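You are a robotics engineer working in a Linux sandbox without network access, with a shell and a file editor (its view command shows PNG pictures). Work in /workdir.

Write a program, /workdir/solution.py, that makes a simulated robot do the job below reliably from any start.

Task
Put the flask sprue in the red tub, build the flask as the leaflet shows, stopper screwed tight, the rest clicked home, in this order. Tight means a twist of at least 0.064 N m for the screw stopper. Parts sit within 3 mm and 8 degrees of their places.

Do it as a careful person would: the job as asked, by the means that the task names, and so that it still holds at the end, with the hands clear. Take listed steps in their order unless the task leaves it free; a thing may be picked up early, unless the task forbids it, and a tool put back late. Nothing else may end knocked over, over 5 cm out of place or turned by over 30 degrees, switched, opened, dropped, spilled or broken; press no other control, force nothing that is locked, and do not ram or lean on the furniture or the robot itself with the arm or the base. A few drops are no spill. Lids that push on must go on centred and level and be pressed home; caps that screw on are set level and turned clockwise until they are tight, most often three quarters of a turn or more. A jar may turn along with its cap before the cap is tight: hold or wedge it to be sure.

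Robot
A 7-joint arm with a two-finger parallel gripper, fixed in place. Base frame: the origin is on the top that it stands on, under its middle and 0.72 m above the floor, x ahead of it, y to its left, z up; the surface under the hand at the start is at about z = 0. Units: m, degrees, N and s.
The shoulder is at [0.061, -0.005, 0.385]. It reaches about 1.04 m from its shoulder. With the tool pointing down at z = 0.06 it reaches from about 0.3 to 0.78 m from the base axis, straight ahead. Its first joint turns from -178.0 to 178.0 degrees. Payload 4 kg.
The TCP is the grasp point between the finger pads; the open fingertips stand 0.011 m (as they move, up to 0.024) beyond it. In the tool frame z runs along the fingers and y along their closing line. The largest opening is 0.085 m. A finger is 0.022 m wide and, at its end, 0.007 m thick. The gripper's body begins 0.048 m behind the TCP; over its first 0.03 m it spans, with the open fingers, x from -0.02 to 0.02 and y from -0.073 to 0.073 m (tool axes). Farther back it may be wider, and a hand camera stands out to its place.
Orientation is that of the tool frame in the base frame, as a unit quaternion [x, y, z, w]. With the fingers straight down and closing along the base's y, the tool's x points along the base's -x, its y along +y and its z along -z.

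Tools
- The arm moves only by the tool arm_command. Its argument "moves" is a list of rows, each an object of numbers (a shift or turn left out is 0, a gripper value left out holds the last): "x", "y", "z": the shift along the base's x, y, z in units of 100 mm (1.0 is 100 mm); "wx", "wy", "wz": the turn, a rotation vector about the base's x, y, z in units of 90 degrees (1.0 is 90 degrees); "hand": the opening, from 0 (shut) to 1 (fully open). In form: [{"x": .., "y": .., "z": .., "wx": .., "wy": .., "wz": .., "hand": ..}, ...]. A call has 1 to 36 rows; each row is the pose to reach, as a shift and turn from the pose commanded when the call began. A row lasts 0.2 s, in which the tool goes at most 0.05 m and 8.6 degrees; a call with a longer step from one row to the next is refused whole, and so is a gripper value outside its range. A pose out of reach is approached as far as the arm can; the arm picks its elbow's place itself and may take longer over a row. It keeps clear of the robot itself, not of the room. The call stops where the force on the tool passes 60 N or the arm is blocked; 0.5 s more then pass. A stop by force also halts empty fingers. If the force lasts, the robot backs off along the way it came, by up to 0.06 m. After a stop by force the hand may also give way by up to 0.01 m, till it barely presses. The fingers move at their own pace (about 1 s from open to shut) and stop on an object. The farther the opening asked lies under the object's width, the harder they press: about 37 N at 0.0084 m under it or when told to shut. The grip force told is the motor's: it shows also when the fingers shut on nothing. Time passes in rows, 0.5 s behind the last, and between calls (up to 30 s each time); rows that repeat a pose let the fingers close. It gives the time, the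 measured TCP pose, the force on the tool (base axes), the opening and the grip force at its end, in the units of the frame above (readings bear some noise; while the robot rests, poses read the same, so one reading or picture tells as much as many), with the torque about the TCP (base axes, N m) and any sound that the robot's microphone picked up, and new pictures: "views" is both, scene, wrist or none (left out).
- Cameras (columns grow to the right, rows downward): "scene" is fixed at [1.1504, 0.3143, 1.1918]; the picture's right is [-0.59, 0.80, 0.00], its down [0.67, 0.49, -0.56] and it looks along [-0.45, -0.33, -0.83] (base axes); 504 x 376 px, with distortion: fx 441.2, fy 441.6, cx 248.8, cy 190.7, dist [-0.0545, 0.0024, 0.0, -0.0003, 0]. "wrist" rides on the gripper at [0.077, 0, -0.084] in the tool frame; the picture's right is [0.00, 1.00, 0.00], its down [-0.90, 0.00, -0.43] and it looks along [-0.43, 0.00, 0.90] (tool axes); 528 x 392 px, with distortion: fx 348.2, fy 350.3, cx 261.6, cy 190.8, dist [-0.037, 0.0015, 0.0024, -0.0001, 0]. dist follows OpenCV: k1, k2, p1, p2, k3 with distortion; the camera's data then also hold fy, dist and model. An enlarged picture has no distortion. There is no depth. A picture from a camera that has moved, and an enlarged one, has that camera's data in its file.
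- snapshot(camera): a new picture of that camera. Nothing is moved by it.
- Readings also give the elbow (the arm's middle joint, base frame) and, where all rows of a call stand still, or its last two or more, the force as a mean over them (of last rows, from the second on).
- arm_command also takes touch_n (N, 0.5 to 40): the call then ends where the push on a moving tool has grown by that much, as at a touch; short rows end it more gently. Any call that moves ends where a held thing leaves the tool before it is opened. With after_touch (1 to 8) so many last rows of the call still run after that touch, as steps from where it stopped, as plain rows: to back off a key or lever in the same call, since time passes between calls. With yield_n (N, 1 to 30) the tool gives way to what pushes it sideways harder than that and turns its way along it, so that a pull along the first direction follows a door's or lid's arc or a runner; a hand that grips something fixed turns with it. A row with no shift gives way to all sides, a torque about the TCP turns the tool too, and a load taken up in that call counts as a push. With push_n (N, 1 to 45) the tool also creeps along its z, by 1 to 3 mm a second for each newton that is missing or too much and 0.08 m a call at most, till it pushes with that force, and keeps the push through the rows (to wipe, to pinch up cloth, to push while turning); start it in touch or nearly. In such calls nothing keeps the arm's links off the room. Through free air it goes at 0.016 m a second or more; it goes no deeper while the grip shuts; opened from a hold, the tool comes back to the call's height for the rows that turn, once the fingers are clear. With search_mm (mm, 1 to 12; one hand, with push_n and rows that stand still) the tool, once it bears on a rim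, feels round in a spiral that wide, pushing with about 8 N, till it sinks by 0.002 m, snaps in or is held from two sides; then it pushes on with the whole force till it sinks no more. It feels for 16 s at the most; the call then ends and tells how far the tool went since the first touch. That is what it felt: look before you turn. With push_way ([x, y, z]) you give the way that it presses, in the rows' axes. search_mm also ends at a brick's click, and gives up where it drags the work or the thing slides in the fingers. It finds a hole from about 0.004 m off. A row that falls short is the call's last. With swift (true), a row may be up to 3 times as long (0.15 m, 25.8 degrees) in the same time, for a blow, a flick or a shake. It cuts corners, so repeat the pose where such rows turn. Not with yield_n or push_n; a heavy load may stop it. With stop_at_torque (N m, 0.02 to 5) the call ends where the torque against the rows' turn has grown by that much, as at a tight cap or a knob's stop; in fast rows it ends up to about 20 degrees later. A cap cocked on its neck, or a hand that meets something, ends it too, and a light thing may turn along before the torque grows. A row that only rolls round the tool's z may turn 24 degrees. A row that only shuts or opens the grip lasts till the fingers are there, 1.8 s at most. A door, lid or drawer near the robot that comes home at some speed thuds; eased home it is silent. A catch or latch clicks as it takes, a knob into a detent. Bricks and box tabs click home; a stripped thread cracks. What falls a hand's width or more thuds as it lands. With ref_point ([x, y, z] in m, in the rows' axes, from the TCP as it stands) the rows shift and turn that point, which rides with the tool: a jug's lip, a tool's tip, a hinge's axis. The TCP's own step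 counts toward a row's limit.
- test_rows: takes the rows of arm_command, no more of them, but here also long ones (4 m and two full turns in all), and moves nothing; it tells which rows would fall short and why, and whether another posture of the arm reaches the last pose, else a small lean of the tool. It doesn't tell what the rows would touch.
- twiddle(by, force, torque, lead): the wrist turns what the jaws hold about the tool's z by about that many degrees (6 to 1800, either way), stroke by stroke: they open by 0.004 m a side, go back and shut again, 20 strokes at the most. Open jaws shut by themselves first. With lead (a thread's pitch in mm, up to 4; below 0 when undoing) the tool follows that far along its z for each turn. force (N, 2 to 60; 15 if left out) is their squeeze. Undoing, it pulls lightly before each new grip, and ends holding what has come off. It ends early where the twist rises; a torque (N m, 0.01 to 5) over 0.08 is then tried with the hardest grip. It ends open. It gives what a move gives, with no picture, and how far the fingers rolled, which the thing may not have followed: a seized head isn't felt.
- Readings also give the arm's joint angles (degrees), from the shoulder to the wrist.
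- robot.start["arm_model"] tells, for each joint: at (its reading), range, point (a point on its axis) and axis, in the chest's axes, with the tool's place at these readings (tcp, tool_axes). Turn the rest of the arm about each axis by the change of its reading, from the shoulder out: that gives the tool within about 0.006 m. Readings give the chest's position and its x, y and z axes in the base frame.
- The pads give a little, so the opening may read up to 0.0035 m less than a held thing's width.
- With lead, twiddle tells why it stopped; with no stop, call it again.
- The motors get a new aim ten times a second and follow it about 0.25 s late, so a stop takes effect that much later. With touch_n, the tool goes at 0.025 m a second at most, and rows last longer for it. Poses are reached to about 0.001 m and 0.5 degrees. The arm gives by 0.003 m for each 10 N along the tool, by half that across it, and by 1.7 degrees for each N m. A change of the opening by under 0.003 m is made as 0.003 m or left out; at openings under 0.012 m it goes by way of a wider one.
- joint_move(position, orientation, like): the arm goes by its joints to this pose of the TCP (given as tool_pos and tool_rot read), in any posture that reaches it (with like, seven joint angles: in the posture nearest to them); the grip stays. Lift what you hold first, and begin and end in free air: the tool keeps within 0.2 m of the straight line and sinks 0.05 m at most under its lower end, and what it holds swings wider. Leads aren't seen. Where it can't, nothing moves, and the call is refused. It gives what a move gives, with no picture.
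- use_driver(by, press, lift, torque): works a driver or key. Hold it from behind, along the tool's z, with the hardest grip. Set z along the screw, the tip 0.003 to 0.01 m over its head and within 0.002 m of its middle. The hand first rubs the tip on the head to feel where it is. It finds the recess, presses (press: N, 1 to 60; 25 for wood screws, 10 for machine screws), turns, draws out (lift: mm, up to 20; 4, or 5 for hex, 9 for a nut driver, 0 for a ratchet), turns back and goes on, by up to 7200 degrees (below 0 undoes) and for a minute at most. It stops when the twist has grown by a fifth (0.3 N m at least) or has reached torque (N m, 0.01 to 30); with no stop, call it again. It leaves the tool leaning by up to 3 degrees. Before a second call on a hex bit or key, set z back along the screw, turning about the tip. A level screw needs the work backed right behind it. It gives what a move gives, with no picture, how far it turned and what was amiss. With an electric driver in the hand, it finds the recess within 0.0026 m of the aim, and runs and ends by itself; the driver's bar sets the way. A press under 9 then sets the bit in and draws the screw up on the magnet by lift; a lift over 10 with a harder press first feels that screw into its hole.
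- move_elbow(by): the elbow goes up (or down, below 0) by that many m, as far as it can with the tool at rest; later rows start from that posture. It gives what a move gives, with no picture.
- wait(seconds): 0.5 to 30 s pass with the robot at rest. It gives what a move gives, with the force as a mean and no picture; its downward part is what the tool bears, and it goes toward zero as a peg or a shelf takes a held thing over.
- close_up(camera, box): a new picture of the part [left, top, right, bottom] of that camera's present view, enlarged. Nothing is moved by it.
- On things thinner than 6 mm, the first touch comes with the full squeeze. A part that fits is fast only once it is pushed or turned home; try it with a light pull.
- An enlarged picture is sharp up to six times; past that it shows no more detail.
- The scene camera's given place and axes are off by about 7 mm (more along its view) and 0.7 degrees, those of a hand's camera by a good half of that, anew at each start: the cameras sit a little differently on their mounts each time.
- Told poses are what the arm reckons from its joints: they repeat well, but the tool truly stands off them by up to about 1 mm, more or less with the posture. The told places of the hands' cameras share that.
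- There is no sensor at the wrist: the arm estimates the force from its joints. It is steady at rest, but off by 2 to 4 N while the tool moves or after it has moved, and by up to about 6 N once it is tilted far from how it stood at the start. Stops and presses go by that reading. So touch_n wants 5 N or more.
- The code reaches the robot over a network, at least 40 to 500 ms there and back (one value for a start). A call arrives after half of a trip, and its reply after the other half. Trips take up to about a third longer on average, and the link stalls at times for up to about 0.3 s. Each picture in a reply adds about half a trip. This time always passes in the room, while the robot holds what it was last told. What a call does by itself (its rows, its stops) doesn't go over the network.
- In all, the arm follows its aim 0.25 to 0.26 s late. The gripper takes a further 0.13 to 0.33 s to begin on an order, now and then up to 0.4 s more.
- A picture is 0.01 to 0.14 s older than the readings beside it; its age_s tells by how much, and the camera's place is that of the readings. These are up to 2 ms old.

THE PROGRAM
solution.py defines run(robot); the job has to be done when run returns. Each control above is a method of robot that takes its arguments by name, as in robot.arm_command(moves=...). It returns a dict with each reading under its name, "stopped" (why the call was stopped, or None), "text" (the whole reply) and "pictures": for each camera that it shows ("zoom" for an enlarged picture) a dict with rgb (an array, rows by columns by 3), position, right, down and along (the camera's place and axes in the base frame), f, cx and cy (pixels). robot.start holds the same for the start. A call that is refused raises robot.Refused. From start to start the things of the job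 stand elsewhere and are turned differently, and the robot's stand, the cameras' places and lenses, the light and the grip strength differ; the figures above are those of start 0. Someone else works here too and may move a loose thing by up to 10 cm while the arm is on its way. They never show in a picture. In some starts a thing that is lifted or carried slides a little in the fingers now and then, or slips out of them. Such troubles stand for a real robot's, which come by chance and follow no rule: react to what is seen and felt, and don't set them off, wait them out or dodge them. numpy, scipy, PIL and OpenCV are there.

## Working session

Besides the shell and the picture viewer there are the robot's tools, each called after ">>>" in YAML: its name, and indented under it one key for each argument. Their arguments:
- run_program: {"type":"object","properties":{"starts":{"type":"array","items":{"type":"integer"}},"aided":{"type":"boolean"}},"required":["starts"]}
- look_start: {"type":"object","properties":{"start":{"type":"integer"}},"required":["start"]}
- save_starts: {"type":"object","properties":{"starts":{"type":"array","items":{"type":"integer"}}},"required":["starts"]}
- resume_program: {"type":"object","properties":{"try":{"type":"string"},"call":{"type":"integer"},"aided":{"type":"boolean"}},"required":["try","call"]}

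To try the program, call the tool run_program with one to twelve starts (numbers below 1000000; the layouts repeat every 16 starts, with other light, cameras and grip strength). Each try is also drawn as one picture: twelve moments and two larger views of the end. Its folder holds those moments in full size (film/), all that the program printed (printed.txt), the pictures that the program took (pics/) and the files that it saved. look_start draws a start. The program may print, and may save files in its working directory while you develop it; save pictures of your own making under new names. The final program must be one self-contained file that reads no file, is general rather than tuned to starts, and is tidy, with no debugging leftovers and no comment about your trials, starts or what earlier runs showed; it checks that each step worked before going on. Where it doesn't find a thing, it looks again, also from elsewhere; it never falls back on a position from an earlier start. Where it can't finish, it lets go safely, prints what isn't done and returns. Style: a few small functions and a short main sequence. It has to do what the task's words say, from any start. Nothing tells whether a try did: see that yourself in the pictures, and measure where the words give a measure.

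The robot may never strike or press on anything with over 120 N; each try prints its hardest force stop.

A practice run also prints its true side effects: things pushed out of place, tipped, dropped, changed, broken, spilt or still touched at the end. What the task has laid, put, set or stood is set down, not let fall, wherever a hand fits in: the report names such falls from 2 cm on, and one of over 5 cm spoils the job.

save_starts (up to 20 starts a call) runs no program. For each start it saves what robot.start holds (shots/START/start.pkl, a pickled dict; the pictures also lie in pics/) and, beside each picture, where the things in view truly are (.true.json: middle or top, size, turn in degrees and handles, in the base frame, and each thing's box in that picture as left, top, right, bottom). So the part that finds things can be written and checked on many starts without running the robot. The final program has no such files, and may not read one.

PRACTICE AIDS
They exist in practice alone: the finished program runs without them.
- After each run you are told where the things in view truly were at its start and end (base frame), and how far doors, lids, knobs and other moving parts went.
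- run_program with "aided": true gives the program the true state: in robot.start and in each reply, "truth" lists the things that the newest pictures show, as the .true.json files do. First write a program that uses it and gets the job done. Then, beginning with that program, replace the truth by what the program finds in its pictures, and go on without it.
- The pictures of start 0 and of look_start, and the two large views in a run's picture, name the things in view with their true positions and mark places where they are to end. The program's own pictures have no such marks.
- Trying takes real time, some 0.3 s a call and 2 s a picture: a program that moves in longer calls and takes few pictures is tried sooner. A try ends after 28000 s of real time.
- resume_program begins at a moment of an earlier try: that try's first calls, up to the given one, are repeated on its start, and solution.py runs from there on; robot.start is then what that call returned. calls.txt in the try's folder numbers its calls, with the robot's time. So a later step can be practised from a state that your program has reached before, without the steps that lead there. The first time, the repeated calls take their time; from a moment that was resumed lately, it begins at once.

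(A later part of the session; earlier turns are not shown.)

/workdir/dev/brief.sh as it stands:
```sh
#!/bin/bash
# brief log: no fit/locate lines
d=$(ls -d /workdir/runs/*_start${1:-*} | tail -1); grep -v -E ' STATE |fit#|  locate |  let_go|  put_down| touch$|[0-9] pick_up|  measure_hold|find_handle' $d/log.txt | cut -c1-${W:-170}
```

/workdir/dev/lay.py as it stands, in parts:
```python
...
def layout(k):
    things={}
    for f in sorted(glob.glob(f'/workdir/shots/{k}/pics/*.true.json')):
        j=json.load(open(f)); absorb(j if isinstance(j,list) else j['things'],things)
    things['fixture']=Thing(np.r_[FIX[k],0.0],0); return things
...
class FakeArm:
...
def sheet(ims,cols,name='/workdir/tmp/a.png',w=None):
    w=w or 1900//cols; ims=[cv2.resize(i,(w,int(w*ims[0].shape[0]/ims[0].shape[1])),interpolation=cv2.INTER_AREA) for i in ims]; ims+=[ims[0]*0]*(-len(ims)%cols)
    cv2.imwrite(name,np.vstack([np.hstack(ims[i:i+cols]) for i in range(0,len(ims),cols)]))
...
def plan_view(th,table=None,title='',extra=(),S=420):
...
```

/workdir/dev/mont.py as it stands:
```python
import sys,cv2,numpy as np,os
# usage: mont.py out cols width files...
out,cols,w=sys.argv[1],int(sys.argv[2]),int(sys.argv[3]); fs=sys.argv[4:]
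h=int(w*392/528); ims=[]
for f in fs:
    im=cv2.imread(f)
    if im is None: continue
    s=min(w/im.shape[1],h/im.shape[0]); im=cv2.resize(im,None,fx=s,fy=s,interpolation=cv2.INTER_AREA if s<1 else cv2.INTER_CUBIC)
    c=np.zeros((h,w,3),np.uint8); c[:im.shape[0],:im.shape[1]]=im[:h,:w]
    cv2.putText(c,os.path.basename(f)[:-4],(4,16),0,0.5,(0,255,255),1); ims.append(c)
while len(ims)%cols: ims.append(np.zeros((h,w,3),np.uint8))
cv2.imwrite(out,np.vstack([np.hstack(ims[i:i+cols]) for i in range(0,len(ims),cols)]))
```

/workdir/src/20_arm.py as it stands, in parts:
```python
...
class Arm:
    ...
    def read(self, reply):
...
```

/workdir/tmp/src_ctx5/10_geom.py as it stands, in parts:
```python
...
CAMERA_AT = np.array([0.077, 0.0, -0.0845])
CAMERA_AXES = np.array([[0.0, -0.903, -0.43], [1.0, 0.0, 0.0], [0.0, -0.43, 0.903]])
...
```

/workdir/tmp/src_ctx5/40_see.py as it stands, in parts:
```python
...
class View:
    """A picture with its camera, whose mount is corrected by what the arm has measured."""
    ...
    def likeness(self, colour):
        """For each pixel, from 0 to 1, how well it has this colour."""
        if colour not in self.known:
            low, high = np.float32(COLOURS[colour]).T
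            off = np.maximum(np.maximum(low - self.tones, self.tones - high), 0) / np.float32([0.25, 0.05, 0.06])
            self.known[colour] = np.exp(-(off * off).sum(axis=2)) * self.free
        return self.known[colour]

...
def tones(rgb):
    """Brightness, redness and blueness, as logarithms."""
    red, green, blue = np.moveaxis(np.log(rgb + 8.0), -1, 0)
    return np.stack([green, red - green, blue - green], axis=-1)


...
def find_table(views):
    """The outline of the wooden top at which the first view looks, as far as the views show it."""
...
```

```bash
cd /workdir && for s in 33 36 38 40; do echo "=== $s"; ./dev/brief.sh $s | head -50; done; ls runs/046_start33 runs/046_start33/pics | head -80
```

```text
=== 33
  0    0 survey
 62   88    calibrated (603.3 -142.2 0.0)y87 -> (599.9 -140.4 0.0)y90 89.8 (-1.1 3.6 0.6 -1.1 -3.8 -0.3)
 62   88    found 9 views; shell(470.8 -283.6 48.0)y125t90.0 spring(622.9 -6.2 0.0)y0
 62   88 remove_sprue
 62   88 stage shell
 80  142    ~SLIDE shell arm_command by(tool) (1.2 -2.0 0.8) by(base) (-1.8 1.0 -1.3) tilt 88 0 z98 w66.0 sq0
 86  151    look_for shell -> None | (399.5 -161.2 0.0)y0  TRUE(399.7 -159.8 0.5) y-79.0 t0
 93  166    measure_shell 0.248 -> None | (399.9 -159.3 0.0)y-78  TRUE(399.7 -159.8 0.5) y-79.0 t0
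 93  166 pry_sprue 102 -1
106  185       arm  (400.6 -156.0 213.3) F [-1.1, -2.0, 6.6] w8.3 heard: pop
107  187 put_in_tub
118  198 !! TROUBLE in put_in_tub : the tub is not where it was w8.3 sq38
118  198 survey
159  249    found 9 views; shell MISSING spring(622.8 -6.4 0.0)y0
174  286    REFUSED joint_move it found no way there; nothing moved
179  296    found 13 views; shell(403.9 -161.3 0.0)y0 spring(622.8 -6.4 0.0)y0
179  296 remove_sprue
179  296 put_in_tub
191  330 !! TROUBLE in put_in_tub : the tub is not where it was w8.3 sq38
191  330 survey
231  380    found 9 views; shell(408.1 -145.2 0.0)y0 button(1008.2 211.9 0.0)y0
231  380 remove_sprue
231  380 put_in_tub
243  411 !! TROUBLE in put_in_tub : the tub is not where it was w8.3 sq38
243  411 survey
284  463    found 9 views; shell MISSING
299  499    REFUSED joint_move it found no way there; nothing moved
304  509    found 13 views; shell(403.9 -161.2 0.0)y0
304  509 remove_sprue
304  509 put_in_tub
316  548 !! TROUBLE in put_in_tub : the tub is not where it was w8.3 sq38
316  548 survey
357  599    found 9 views; shell MISSING
371  631    ~SLIDE sprue arm_command by(tool) (-2.0 -0.1 0.3) by(base) (-2.0 0.3 -0.3) tilt 2 25 z611 w8.3 sq37
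372  632    REFUSED joint_move it found no way there; nothing moved
377  642    found 13 views; shell(403.9 -161.2 0.0)y0
377  642 remove_sprue
377  642 put_in_tub
389  676 !! TROUBLE in put_in_tub : the tub is not where it was w8.3 sq38
389  676 recover
394  692 END
=== 36
  0    0 survey
 69  122    calibrated (606.2 -136.3 0.0)y3 -> (600.6 -140.0 0.0)y-0 -0.1 (3.5 2.8 3.0 1.5 1.5 -0.4)
 69  122    found 9 views; shell(374.9 -156.0 48.0)y-7t90.0
 69  122 remove_sprue
 69  122 stage shell
 85  183    ~SLIDE shell arm_command by(tool) (-1.4 11.4 30.2) by(base) (-29.2 -12.3 -6.2) tilt 82 0 z98 w65.5 sq0
 92  204    look_for shell -> None | (362.7 -195.9 0.0)y0  TRUE(364.1 -193.9 0.5) y-77.0 t0
100  222    measure_shell 0.248 -> None | (364.1 -193.6 0.0)y-75  TRUE(364.1 -193.9 0.5) y-77.0 t0
100  222 pry_sprue 104.9 -1
113  245       arm  (364.0 -190.0 213.7) F [-0.2, -2.2, 4.8] w8.4 heard: pop
114  247 put_in_tub
124  259 !! TROUBLE in put_in_tub : the tub is not where it was w8.4 sq38
124  259 survey
146  297    ~SLIDE sprue arm_command by(tool) (-0.1 0.1 3.4) by(base) (1.3 -0.5 -3.2) tilt 1 50 z622 w8.0 sq38
169  335    found 9 views; shell(367.3 -192.6 0.0)y0 gasket(354.0 -0.9 0.0)y0 spring(549.7 105.0 0.0)y0
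169  335 remove_sprue
169  335 put_in_tub
179  367 !! TROUBLE in put_in_tub : the tub is not where it was w8.0 sq38
179  367 survey
182  375    ~SLIDE sprue arm_command by(tool) (0.9 0.3 2.5) by(base) (1.5 -0.8 -2.1) tilt 50 46 z420 w8.0 sq38
225  443    found 9 views; shell(367.0 -192.6 0.0)y0 gasket(353.9 -1.1 0.0)y0 spring(536.4 105.5 0.0)y0
225  443 remove_sprue
225  443 put_in_tub
235  477 !! TROUBLE in put_in_tub : the tub is not where it was w7.7 sq38
235  477 survey
246  496    ~SLIDE sprue joint_move by(tool) (1.9 0.1 1.1) by(base) (1.4 -1.5 -0.5) tilt 46 42 z419 w7.7 sq38
254  510    ~SLIDE sprue joint_move by(tool) (200.1 88.0 526.6) by(base) (322.5 -170.4 -438.2) tilt 42 92 z4 w0.0 sq30
254  510       joi  (554.4 -169.8 442.6) F [-0.6, -1.0, -1.8] w0.0 heard: thud stopped: the held thing left the tool; the commanded pose is now the measured one
254  510 !! TROUBLE in survey : the arm was stopped on its way: the held thing left the tool; the commanded pose is now the measured one w0.0 sq30
254  510 recover
256  512 survey
299  577    found 9 views; shell(364.1 -195.2 0.0)y0 spring(343.5 186.8 0.0)y0
299  577 remove_sprue
299  577 !! TROUBLE in remove_sprue : the None is not held w85.1 sq0
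299  577 recover
302  600 END
=== 38
  0    0 survey
 68  107    calibrated (608.1 -145.2 0.0)y87 -> (599.7 -139.8 0.0)y90 90.1 (-2.8 4.0 3.6 -8.1 -2.6 -5.0)
 68  107    found 9 views; shell(415.7 -194.5 0.0)y0
 68  107 remove_sprue
 76  144    measure_shell 0.248 -> None | (415.1 -194.4 0.0)y153  TRUE(415.6 -194.9 0.5) y153.0 t0
 76  144 pry_sprue 152.9 -1
 89  163       arm  (412.1 -193.1 213.8) F [-0.9, 0.0, 7.1] w8.3 heard: pop
 90  165 put_in_tub
100  175 !! TROUBLE in put_in_tub : the tub is not where it was w8.3 sq22
100  175 survey
144  239    found 9 views; shell(415.9 -194.2 0.0)y0 stopper(830.3 -307.5 0.0)y0 cup(684.2 -325.3 0.0)y0
144  239 remove_sprue
144  239 put_in_tub
154  269 !! TROUBLE in put_in_tub : the tub is not where it was w8.3 sq22
154  269 survey
198  332    found 9 views; shell(415.4 -194.1 0.0)y0 stopper(830.8 -307.2 0.0)y0 cup MISSING
216  376    found 13 views; shell(415.4 -194.1 0.0)y0 stopper(305.7 -39.3 0.0)y0
216  376 remove_sprue
216  376 put_in_tub
226  410 !! TROUBLE in put_in_tub : the tub is not where it was w8.3 sq22
226  410 survey
270  476    found 9 views; shell(415.4 -194.0 0.0)y0 stopper(830.8 -307.2 0.0)y0 cup MISSING
288  518    found 13 views; shell(415.4 -194.0 0.0)y0 stopper(305.7 -39.2 0.0)y0
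288  518 remove_sprue
288  518 put_in_tub
298  553 !! TROUBLE in put_in_tub : the tub is not where it was w8.3 sq22
298  553 survey
342  617    found 9 views; shell(415.4 -194.5 0.0)y0 stopper(830.1 -307.2 0.0)y0 cup MISSING
352  648    ~SLIDE sprue arm_command by(tool) (-1.9 -0.4 0.4) by(base) (-1.5 0.6 -1.2) tilt 0 49 z425 w8.3 sq22
360  662    found 13 views; shell(415.4 -194.5 0.0)y0
360  662 remove_sprue
360  662 put_in_tub
370  692 !! TROUBLE in put_in_tub : the tub is not where it was w8.3 sq21
370  692 recover
375  707 END
=== 40
  0    0 survey
 61   87    calibrated (601.0 -144.1 0.0)y87 -> (600.2 -139.8 0.0)y90 90.0 (-1.6 -1.3 1.4 -3.1 -3.4 -3.6)
 61   87    found 9 views; shell(346.6 -229.2 48.0)y83t90.0
 61   87 remove_sprue
 61   87 stage shell
 73  124    ~SLIDE shell arm_command by(tool) (2.6 0.0 5.9) by(base) (0.2 1.5 -6.3) tilt 84 80 z224 w50.4 sq31
 78  142    ~SLIDE shell arm_command by(tool) (-4.3 5.0 22.3) by(base) (-18.7 -11.2 -8.1) tilt 80 0 z98 w65.6 sq0
 85  161    look_for shell -> None | (356.0 -139.7 0.0)y0  TRUE(356.6 -138.4 0.5) y-72.0 t0
 93  178    measure_shell 0.248 -> None | (357.3 -138.1 0.0)y-70  TRUE(356.6 -138.4 0.5) y-72.0 t0
 93  178 pry_sprue 110.1 -1
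106  201       arm  (356.9 -134.6 213.3) F [0.3, -1.5, 8.0] w8.4 heard: pop
107  203 put_in_tub
118  217 !! TROUBLE in put_in_tub : the tub is not where it was w8.4 sq22
118  217 survey
158  268    found 9 views; shell(356.3 -140.4 0.0)y0 gasket(396.0 31.0 0.0)y0
158  268 remove_sprue
158  268 put_in_tub
170  300 !! TROUBLE in put_in_tub : the tub is not where it was w8.4 sq22
170  300 survey
202  340    REFUSED joint_move it found no way there; nothing moved
203  343    REFUSED joint_move it found no way there; nothing moved
214  361    found 9 views; shell(358.3 -138.5 0.0)y0 gasket(391.0 35.0 0.0)y0
214  361 remove_sprue
214  361 put_in_tub
217  386    ~SLIDE sprue arm_command by(tool) (1.7 -0.1 4.3) by(base) (0.0 0.1 -4.7) tilt 1 2 z232 w8.0 sq20
225  394 !! TROUBLE in put_in_tub : the tub is not where it was w8.0 sq20
225  394 survey
245  420    ~SLIDE sprue joint_move by(tool) (0.6 -0.3 2.1) by(base) (1.3 0.1 -1.8) tilt 2 45 z442 w8.0 sq19
266  444    found 9 views; shell(357.8 -140.2 0.0)y0 gasket(259.4 93.2 0.0)y0
266  444 remove_sprue
266  444 put_in_tub
277  478 !! TROUBLE in put_in_tub : the tub is not where it was w7.6 sq18
277  478 survey
283  488    ~SLIDE sprue joint_move by(tool) (2.3 -0.0 6.5) by(base) (3.7 -1.2 -5.7) tilt 45 41 z415 w7.2 sq18
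306  516    ~SLIDE sprue joint_move by(tool) (2.7 -0.1 5.5) by(base) (2.7 -0.7 -5.5) tilt 41 27 z407 w7.2 sq17
317  528    found 9 views; shell(356.6 -139.8 0.0)y0 gasket(398.0 31.1 0.0)y0 spring(525.8 -247.5 0.0)y0
317  528 remove_sprue
317  528 put_in_tub
329  558 !! TROUBLE in put_in_tub : the tub is not where it was w7.2 sq17
329  558 recover
334  573 END
runs/046_start33:
calls.txt
film
film.png
fit001.pkl
fit002.pkl
fit003.pkl
fit004.pkl
fit005.pkl
log.txt
parts1.pkl
parts2.pkl
parts3.pkl
parts4.pkl
parts5.pkl
parts6.pkl
parts7.pkl
parts8.pkl
parts9.pkl
pics
printed.txt
solution.py

runs/046_start33/pics:
000_scene.json
000_scene.png
000_wrist.json
000_wrist.png
005_zoom.json
005_zoom.png
010_zoom.json
010_zoom.png
016_zoom.json
016_zoom.png
022_zoom.json
022_zoom.png
028_zoom.json
028_zoom.png
034_zoom.json
034_zoom.png
039_zoom.json
039_zoom.png
043_zoom.json
043_zoom.png
050_zoom.json
050_zoom.png
056_zoom.json
056_zoom.png
061_zoom.json
061_zoom.png
066_zoom.json
066_zoom.png
071_zoom.json
071_zoom.png
075_zoom.json
075_zoom.png
082_zoom.json
082_zoom.png
087_zoom.json
087_zoom.png
105_zoom.json
105_zoom.png
108_zoom.json
108_zoom.png
113_zoom.json
113_zoom.png
117_zoom.json
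117_zoom.png
120_zoom.json
120_zoom.png
133_zoom.json
133_zoom.png
137_zoom.json
137_zoom.png
141_zoom.json
141_zoom.png
145_zoom.json
145_zoom.png
150_zoom.json
150_zoom.png
```

```bash
cd /workdir && sed -n 100,122p runs/046_start33/calls.txt | cut -c1-150; python dev/mont.py tmp/a.png 4 470 runs/046_start33/pics/{108,113,117,120}_zoom.png $(ls runs/046_start36/pics/*_zoom.png | awk -F/ '{n=$NF+0; if(n>114&&n<128) print}' | head -4) $(ls runs/046_start38/pics/*_zoom.png | awk -F/ '{n=$NF+0; if(n>90&&n<106) print}' | head -4)
```

```text
100 177.8 s arm_command
101 178.8 s arm_command
102 181.1 s arm_command
103 182.1 s arm_command
104 183.5 s arm_command
105 184.3 s arm_command
106 185.1 s arm_command
107 187.1 s arm_command
108 188.4 s arm_command
109 190.4 s joint_move
110 191.8 s arm_command
111 191.9 s close_up
112 193.6 s arm_command
113 194.6 s joint_move
114 195.6 s arm_command
115 195.7 s close_up
116 197.2 s arm_command
117 198.2 s arm_command
118 198.3 s close_up
119 200.9 s arm_command
120 203.9 s joint_move
121 204.9 s arm_command
122 205.0 s close_up
```

View /workdir/tmp/a.png

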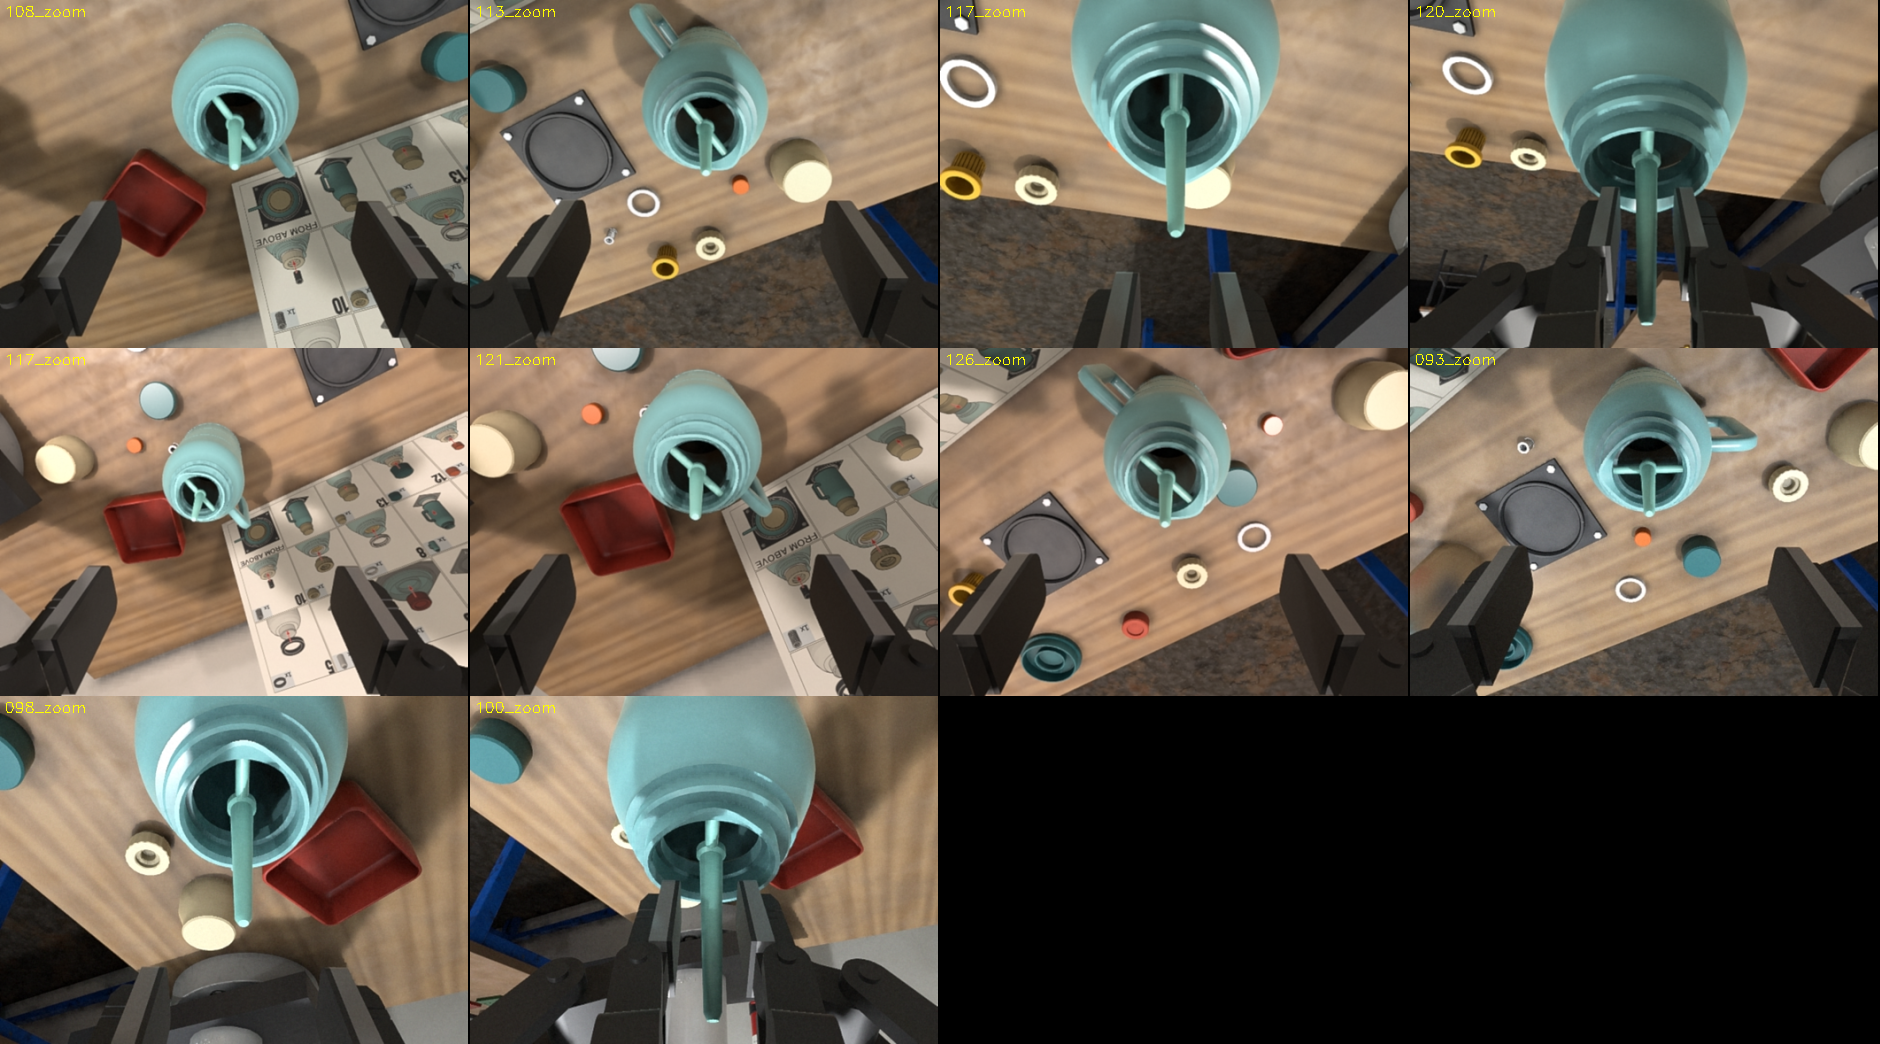

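```bash
cd /workdir && python dev/mont.py tmp/a.png 4 470 runs/046_start33/pics/{133,137,141,145}_zoom.png $(ls runs/046_start36/pics/*_zoom.png | awk -F/ '{n=$NF+0; if(n>135&&n<160) print}' | head -4) $(ls runs/046_start38/pics/*_zoom.png | awk -F/ '{n=$NF+0; if(n>106&&n<130) print}' | head -4)
```

```text
(no output)
```

View /workdir/tmp/a.png

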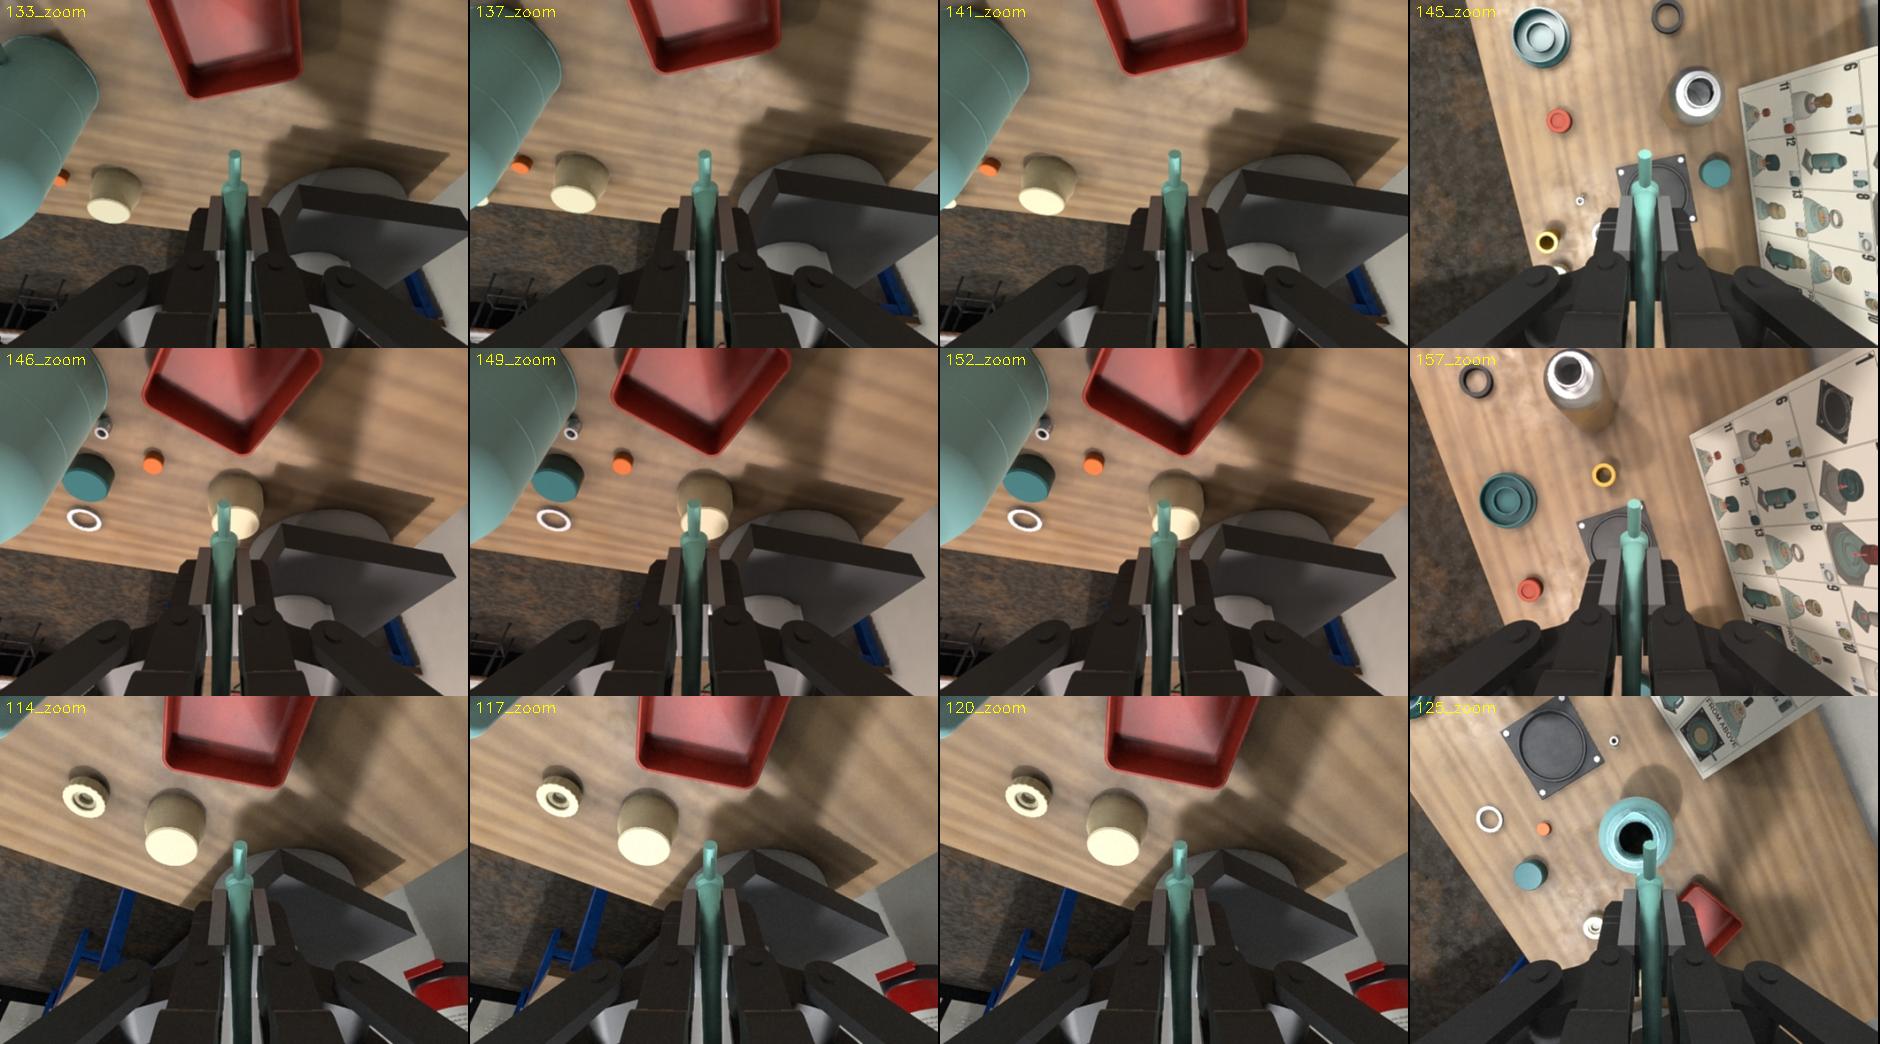

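```bash
cd /workdir; for s in 41 44 45; do echo "=== $s"; ./dev/brief.sh $s | head -24; ls runs/046_start$s/pics/*_zoom.png | wc -l; cat runs/046_start$s/printed.txt | tail -3; done; python dev/mont.py tmp/a.png 6 315 runs/046_start41/pics/000_scene.png $(ls runs/046_start41/pics/*_zoom.png | head -5) runs/046_start44/pics/000_scene.png $(ls runs/046_start44/pics/*_zoom.png | head -11) runs/046_start45/pics/000_scene.png $(ls runs/046_start45/pics/*_zoom.png | head -11)
```

```text
=== 41
  0    0 survey
 29   40       joi  (-298.8 -416.6 427.4) F [0.5, 1.0, -0.4] w85.2 stops so far: 1, the hardest at 60 N stopped: the force on the tool passed its limit at 60 N (the readi
 29   40 !! TROUBLE in survey : the arm was stopped on its way: the force on the tool passed its limit at 60 N (the readings are from after the stop); the commanded pose 
 29   40 recover
 30   40       arm  (-299.3 -415.2 426.7) F [0.5, 1.7, 0.4] w85.2 stops so far: 1, the hardest at 60 N
 31   41       arm  (-299.6 -415.0 477.1) F [-0.8, -0.3, -1.2] w85.2 stops so far: 1, the hardest at 60 N
 31   41 survey
 32   42       arm  (-299.2 -414.9 476.6) F [1.2, 0.8, 0.6] w85.2 stops so far: 1, the hardest at 60 N
 33   44       joi  (-54.8 -568.7 478.5) F [-0.7, 0.0, -1.3] w85.2 stops so far: 1, the hardest at 60 N
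 34   46       joi  (249.7 -580.0 476.6) F [-0.4, 0.5, -0.6] w85.2 stops so far: 1, the hardest at 60 N
 35   48       arm  (247.1 -580.2 420.6) F [0.1, -0.7, -0.6] w85.2 stops so far: 1, the hardest at 60 N
 37   49       arm  (247.2 -580.0 420.5) F [0.1, -0.5, -1.0] w85.2 stops so far: 1, the hardest at 60 N
 38   51       joi  (61.1 -719.3 421.2) F [-0.6, -0.9, 0.7] w85.2 stops so far: 1, the hardest at 60 N
 39   52       arm  (59.4 -720.3 419.6) F [-0.2, 1.0, 0.0] w85.2 stops so far: 1, the hardest at 60 N
 41   53       arm  (59.5 -720.3 419.8) F [-0.1, 1.0, 0.1] w85.2 stops so far: 1, the hardest at 60 N
 42   55       joi  (176.8 -554.5 442.3) F [0.6, 1.4, -1.5] w85.2 stops so far: 1, the hardest at 60 N
 43   58       joi  (218.6 -356.5 420.3) F [1.2, 0.0, -0.5] w85.2 stops so far: 1, the hardest at 60 N
 44   59       arm  (218.8 -356.3 419.3) F [0.7, 0.1, -0.5] w85.2 stops so far: 1, the hardest at 60 N
 46   60       arm  (218.7 -356.3 420.4) F [0.3, 1.7, -1.1] w85.2 stops so far: 1, the hardest at 60 N
 47   63       joi  (-143.9 -456.7 419.8) F [0.3, 0.6, -0.6] w85.2 stops so far: 1, the hardest at 60 N
 48   64       arm  (-143.5 -456.8 420.0) F [0.4, 0.6, -0.6] w85.2 stops so far: 1, the hardest at 60 N
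 50   65       arm  (-143.5 -456.8 419.9) F [0.3, 0.6, -0.6] w85.2 stops so far: 1, the hardest at 60 N
 51   67       joi  (93.4 -617.5 430.2) F [-0.1, 0.4, 0.2] w85.2 stops so far: 1, the hardest at 60 N
 52   70       joi  (420.5 -623.6 419.1) F [-0.6, 0.2, -0.8] w85.2 stops so far: 1, the hardest at 60 N
30
Not finished: the arm was stopped on its way: the force on the tool passed its limit at 66 N (the readings are from after the stop); the commanded pose is now the measured one. Not built in: foot, cushion, liner, collar, strainer, shell, gasket, stopper, spring, button, inner cup, cup.
=== 44
  0    0 survey
 62  100    calibrated (380.5 461.3 0.0)y45 -> (381.3 466.7 0.0)y45 45.0 (-6.0 -1.2 -6.2 8.3 5.0 -1.7)
14
=== 45
  0    0 survey
 61   89    calibrated (595.6 -142.0 0.0)y0 -> (599.1 -139.9 0.0)y0 0.2 (0.4 -0.5 2.5 2.1 -1.9 -13.6)
 61   89    found 9 views; shell(400.3 -175.8 0.0)y0 gasket MISSING
 70  132    REFUSED joint_move it found no way there; nothing moved
 76  145    REFUSED joint_move it found no way there; nothing moved
 77  147    REFUSED joint_move it found no way there; nothing moved
 78  149       arm  (100.7 -57.3 744.0) F [-0.8, 0.7, 3.2] w85.1 out of reach, approached as far as the arm can: row 4 (row 4: the arm would meet the robot's body; short 
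 78  149 !! TROUBLE in survey : the arm was stopped on its way: out of reach w85.1 sq0
 78  149 recover
 80  151       arm  (100.9 -57.6 745.7) F [-0.9, 0.8, 2.9] w85.1 out of reach, approached as far as the arm can: row 1 (row 1: the arm would meet the robot's body; short 
 80  151 survey
 80  151    REFUSED joint_move it found no way there; nothing moved
 81  153       arm  (100.5 -38.4 730.7) F [-0.3, 0.4, 2.4] w85.1 out of reach, approached as far as the arm can: row 5 (row 5: joint 6 at its end (1 is at the shoulder); 
 81  153 !! TROUBLE in survey : the arm was stopped on its way: out of reach w85.1 sq0
 81  153 recover
 83  154       arm  (100.7 -38.7 731.8) F [-0.3, 0.5, 1.9] w85.1 out of reach, approached as far as the arm can: row 1 (row 1: joint 6 at its end (1 is at the shoulder); 
 83  154 survey
 83  154    REFUSED joint_move it found no way there; nothing moved
 84  155       arm  (100.7 -38.7 731.7) F [-0.3, 0.5, 2.1] w85.1 out of reach, approached as far as the arm can: row 1 (row 1: joint 6 at its end (1 is at the shoulder); 
 84  155 !! TROUBLE in survey : the arm was stopped on its way: out of reach w85.1 sq0
 84  155 recover
 86  157       arm  (101.4 -39.1 735.9) F [-0.4, 0.2, 0.9] w85.1 out of reach, approached as far as the arm can: row 1 (row 1: joint 6 at its end (1 is at the shoulder); 
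 86  157 survey
 86  157    REFUSED joint_move it found no way there; nothing moved
16
Not finished: the arm was stopped on its way: out of reach. Not built in: foot, cushion, liner, collar, strainer, shell, gasket, stopper, spring, button, inner cup, cup.
```

View /workdir/tmp/a.png

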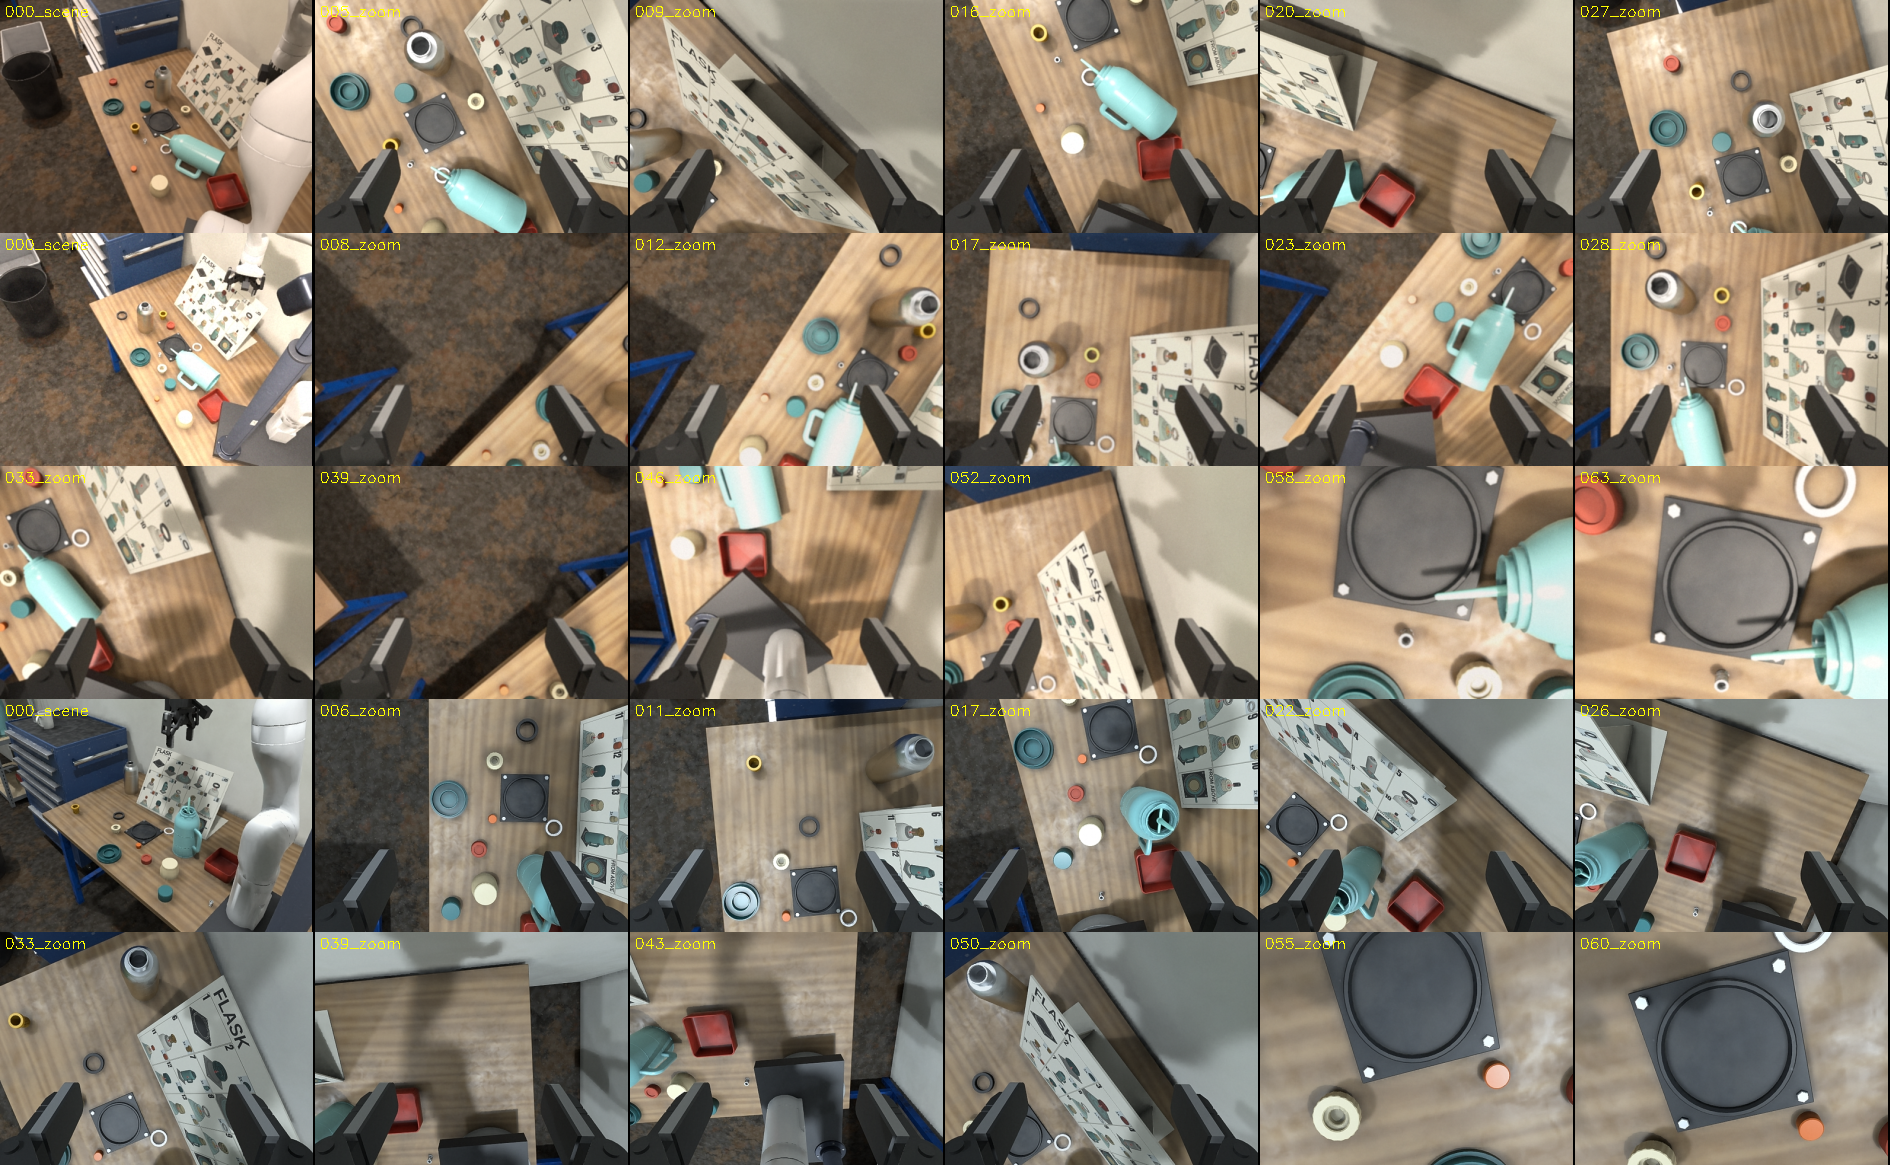

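```bash
cd /workdir && cat > dev/tab.py <<'EOF'
exec(open('/workdir/dev/lay.py').read())
from PIL import Image
def pic(f):
    j=json.load(open(f[:-4]+'.json')); j['rgb']=np.array(Image.open(f).convert('RGB'))
    for k in('position','right','down','along'): j[k]=np.array(j[k])
    return j
def hand_of(p):
    cam=np.column_stack([p[k] for k in('right','down','along')]); axes=cam@CAMERA_AXES.T
    return p['position']-axes@CAMERA_AT,axes,0.085
def run_views(d,n=9):
    return View(pic(d+'/pics/000_scene.png')),[View(p,FakeArm(hand_of(p))) for p in map(pic,sorted(glob.glob(d+'/pics/*_zoom.png'))[:n])]
EOF
cat runs/046_start44/pics/000_scene.json | head -50 | tr -d ' \n'; echo; cat > tmp/t1.py <<'EOF'
exec(open('/workdir/dev/tab.py').read())
ims=[]
for k in (41,44,45):
    sc,vs=run_views(f'/workdir/runs/046_start{k}',5 if k==41 else 9)
    m=sc.likeness('wood')*(sc.tones[...,0]>-0.35)>0.8
    im=sc.rgb[:,:,::-1].astype('u1').copy(); im[m]=im[m]//2+np.uint8([127,0,127]); ims.append(cv2.resize(im,(500,500)))
    for n in (0,len(vs)):
        t=find_table([sc]+vs[:n]); print(k,n,t.reshape(-1,2).min(0),t.reshape(-1,2).max(0),cv2.contourArea(t))
        ims.append(cv2.resize(plan_view(layout(k%16),t,f'{k} {n}',[v.origin for v in vs[:n]]),(500,500)))
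sheet(ims,3,w=500)
EOF
python tmp/t1.py
```

```text
{"position":[-0.4152,0.3518,1.1756],"right":[0.2715,-0.9624,0.0],"down":[-0.8023,-0.2263,-0.5523],"along":[0.5316,0.15,-0.8336],"f":476.9,"cx":248.8,"cy":190.7,"fy":477.4,"dist":[-0.0545,0.0024,0.0,-0.0003,0],"model":"radial","age_s":0.097}
41 0 [-0.3505911 -1.5519838] [ 0.8134089  -0.09998385] 1.0880999995708462
41 5 [-0.4645911 -1.5519838] [0.8194089  0.00801615] 1.493513989396825
44 0 [-0.30553633  0.35530797] [0.46246368 1.399308  ] 0.4490099905503542
44 9 [-0.39553633 -0.13669203] [0.9904637 1.399308 ] 1.4253119639874545
45 0 [ 0.15764275 -0.3299943 ] [1.0396428  0.12600572] 0.3105900137311221
45 9 [-0.14235725 -0.5399943 ] [1.0696428  0.12600572] 0.7656840158257479
```

View /workdir/tmp/a.png

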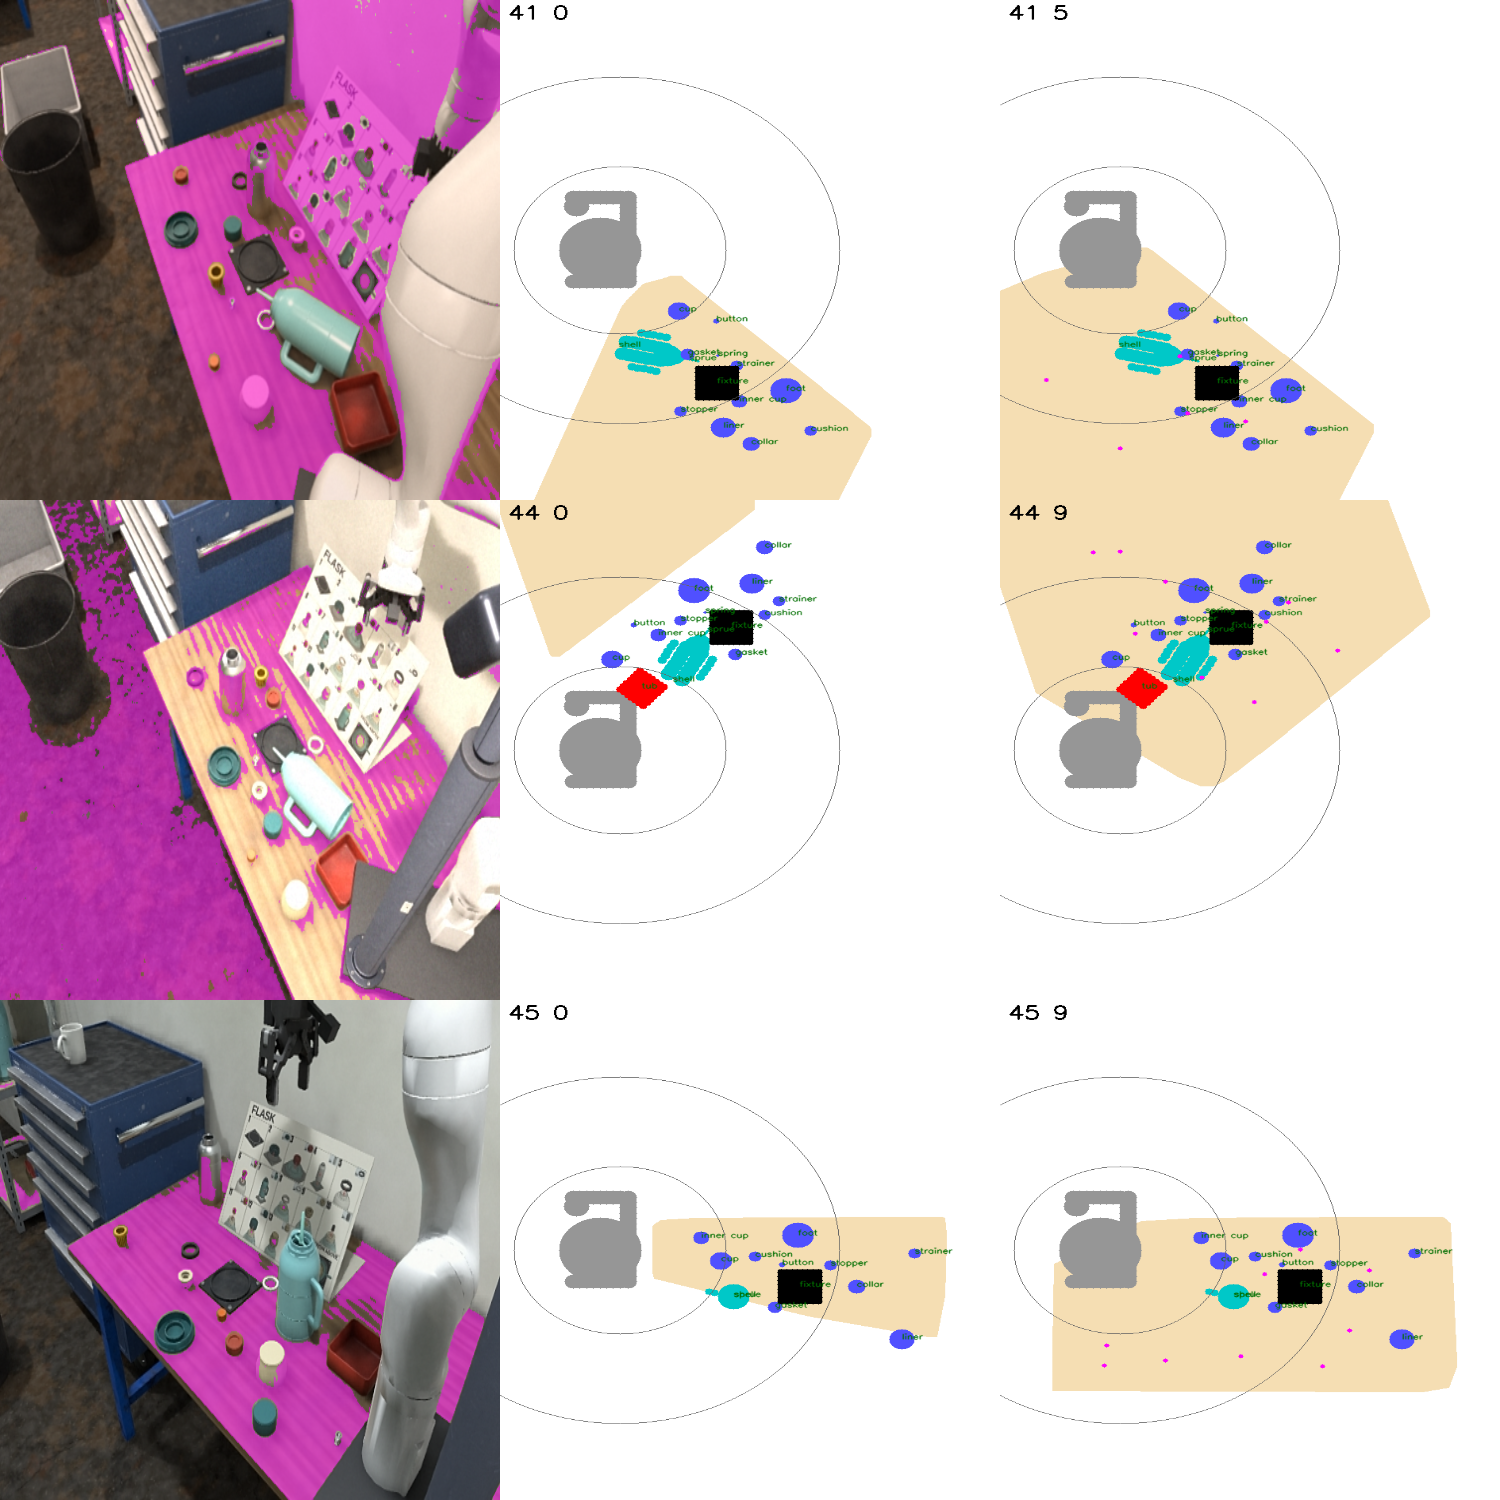

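>>> save_starts:
  starts: [1000,1001,1002,1003,1004,1005,1006,1007,1008,1009,1010,1011,1012,1013,1014,1015,1016,1017,1018,1019]

```text
shots/1000: start.pkl, pics/000_scene.true.json, pics/000_wrist.true.json
shots/1001: start.pkl, pics/000_scene.true.json, pics/000_wrist.true.json
shots/1002: start.pkl, pics/000_scene.true.json, pics/000_wrist.true.json
shots/1003: start.pkl, pics/000_scene.true.json, pics/000_wrist.true.json
shots/1004: start.pkl, pics/000_scene.true.json, pics/000_wrist.true.json
shots/1005: start.pkl, pics/000_scene.true.json, pics/000_wrist.true.json
shots/1006: start.pkl, pics/000_scene.true.json, pics/000_wrist.true.json
shots/1007: start.pkl, pics/000_scene.true.json, pics/000_wrist.true.json
shots/1008: start.pkl, pics/000_scene.true.json, pics/000_wrist.true.json
shots/1009: start.pkl, pics/000_scene.true.json, pics/000_wrist.true.json
shots/1010: start.pkl, pics/000_scene.true.json, pics/000_wrist.true.json
shots/1011: start.pkl, pics/000_scene.true.json, pics/000_wrist.true.json
shots/1012: start.pkl, pics/000_scene.true.json, pics/000_wrist.true.json
shots/1013: start.pkl, pics/000_scene.true.json, pics/000_wrist.true.json
shots/1014: start.pkl, pics/000_scene.true.json, pics/000_wrist.true.json
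shots/1015: start.pkl, pics/000_scene.true.json, pics/000_wrist.true.json
shots/1016: start.pkl, pics/000_scene.true.json, pics/000_wrist.true.json
shots/1017: start.pkl, pics/000_scene.true.json, pics/000_wrist.true.json
shots/1018: start.pkl, pics/000_scene.true.json, pics/000_wrist.true.json
shots/1019: start.pkl, pics/000_scene.true.json, pics/000_wrist.true.json
```

>>> save_starts:
  starts: [1020,1021,1022,1023,1024,1025,1026,1027,1028,1029,1030,1031,1032,1033,1034,1035,1036,1037,1038,1039]

```text
shots/1020: start.pkl, pics/000_scene.true.json, pics/000_wrist.true.json
shots/1021: start.pkl, pics/000_scene.true.json, pics/000_wrist.true.json
shots/1022: start.pkl, pics/000_scene.true.json, pics/000_wrist.true.json
shots/1023: start.pkl, pics/000_scene.true.json, pics/000_wrist.true.json
shots/1024: start.pkl, pics/000_scene.true.json, pics/000_wrist.true.json
shots/1025: start.pkl, pics/000_scene.true.json, pics/000_wrist.true.json
shots/1026: start.pkl, pics/000_scene.true.json, pics/000_wrist.true.json
shots/1027: start.pkl, pics/000_scene.true.json, pics/000_wrist.true.json
shots/1028: start.pkl, pics/000_scene.true.json, pics/000_wrist.true.json
shots/1029: start.pkl, pics/000_scene.true.json, pics/000_wrist.true.json
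shots/1030: start.pkl, pics/000_scene.true.json, pics/000_wrist.true.json
shots/1031: start.pkl, pics/000_scene.true.json, pics/000_wrist.true.json
shots/1032: start.pkl, pics/000_scene.true.json, pics/000_wrist.true.json
shots/1033: start.pkl, pics/000_scene.true.json, pics/000_wrist.true.json
shots/1034: start.pkl, pics/000_scene.true.json, pics/000_wrist.true.json
shots/1035: start.pkl, pics/000_scene.true.json, pics/000_wrist.true.json
shots/1036: start.pkl, pics/000_scene.true.json, pics/000_wrist.true.json
shots/1037: start.pkl, pics/000_scene.true.json, pics/000_wrist.true.json
shots/1038: start.pkl, pics/000_scene.true.json, pics/000_wrist.true.json
shots/1039: start.pkl, pics/000_scene.true.json, pics/000_wrist.true.json
```

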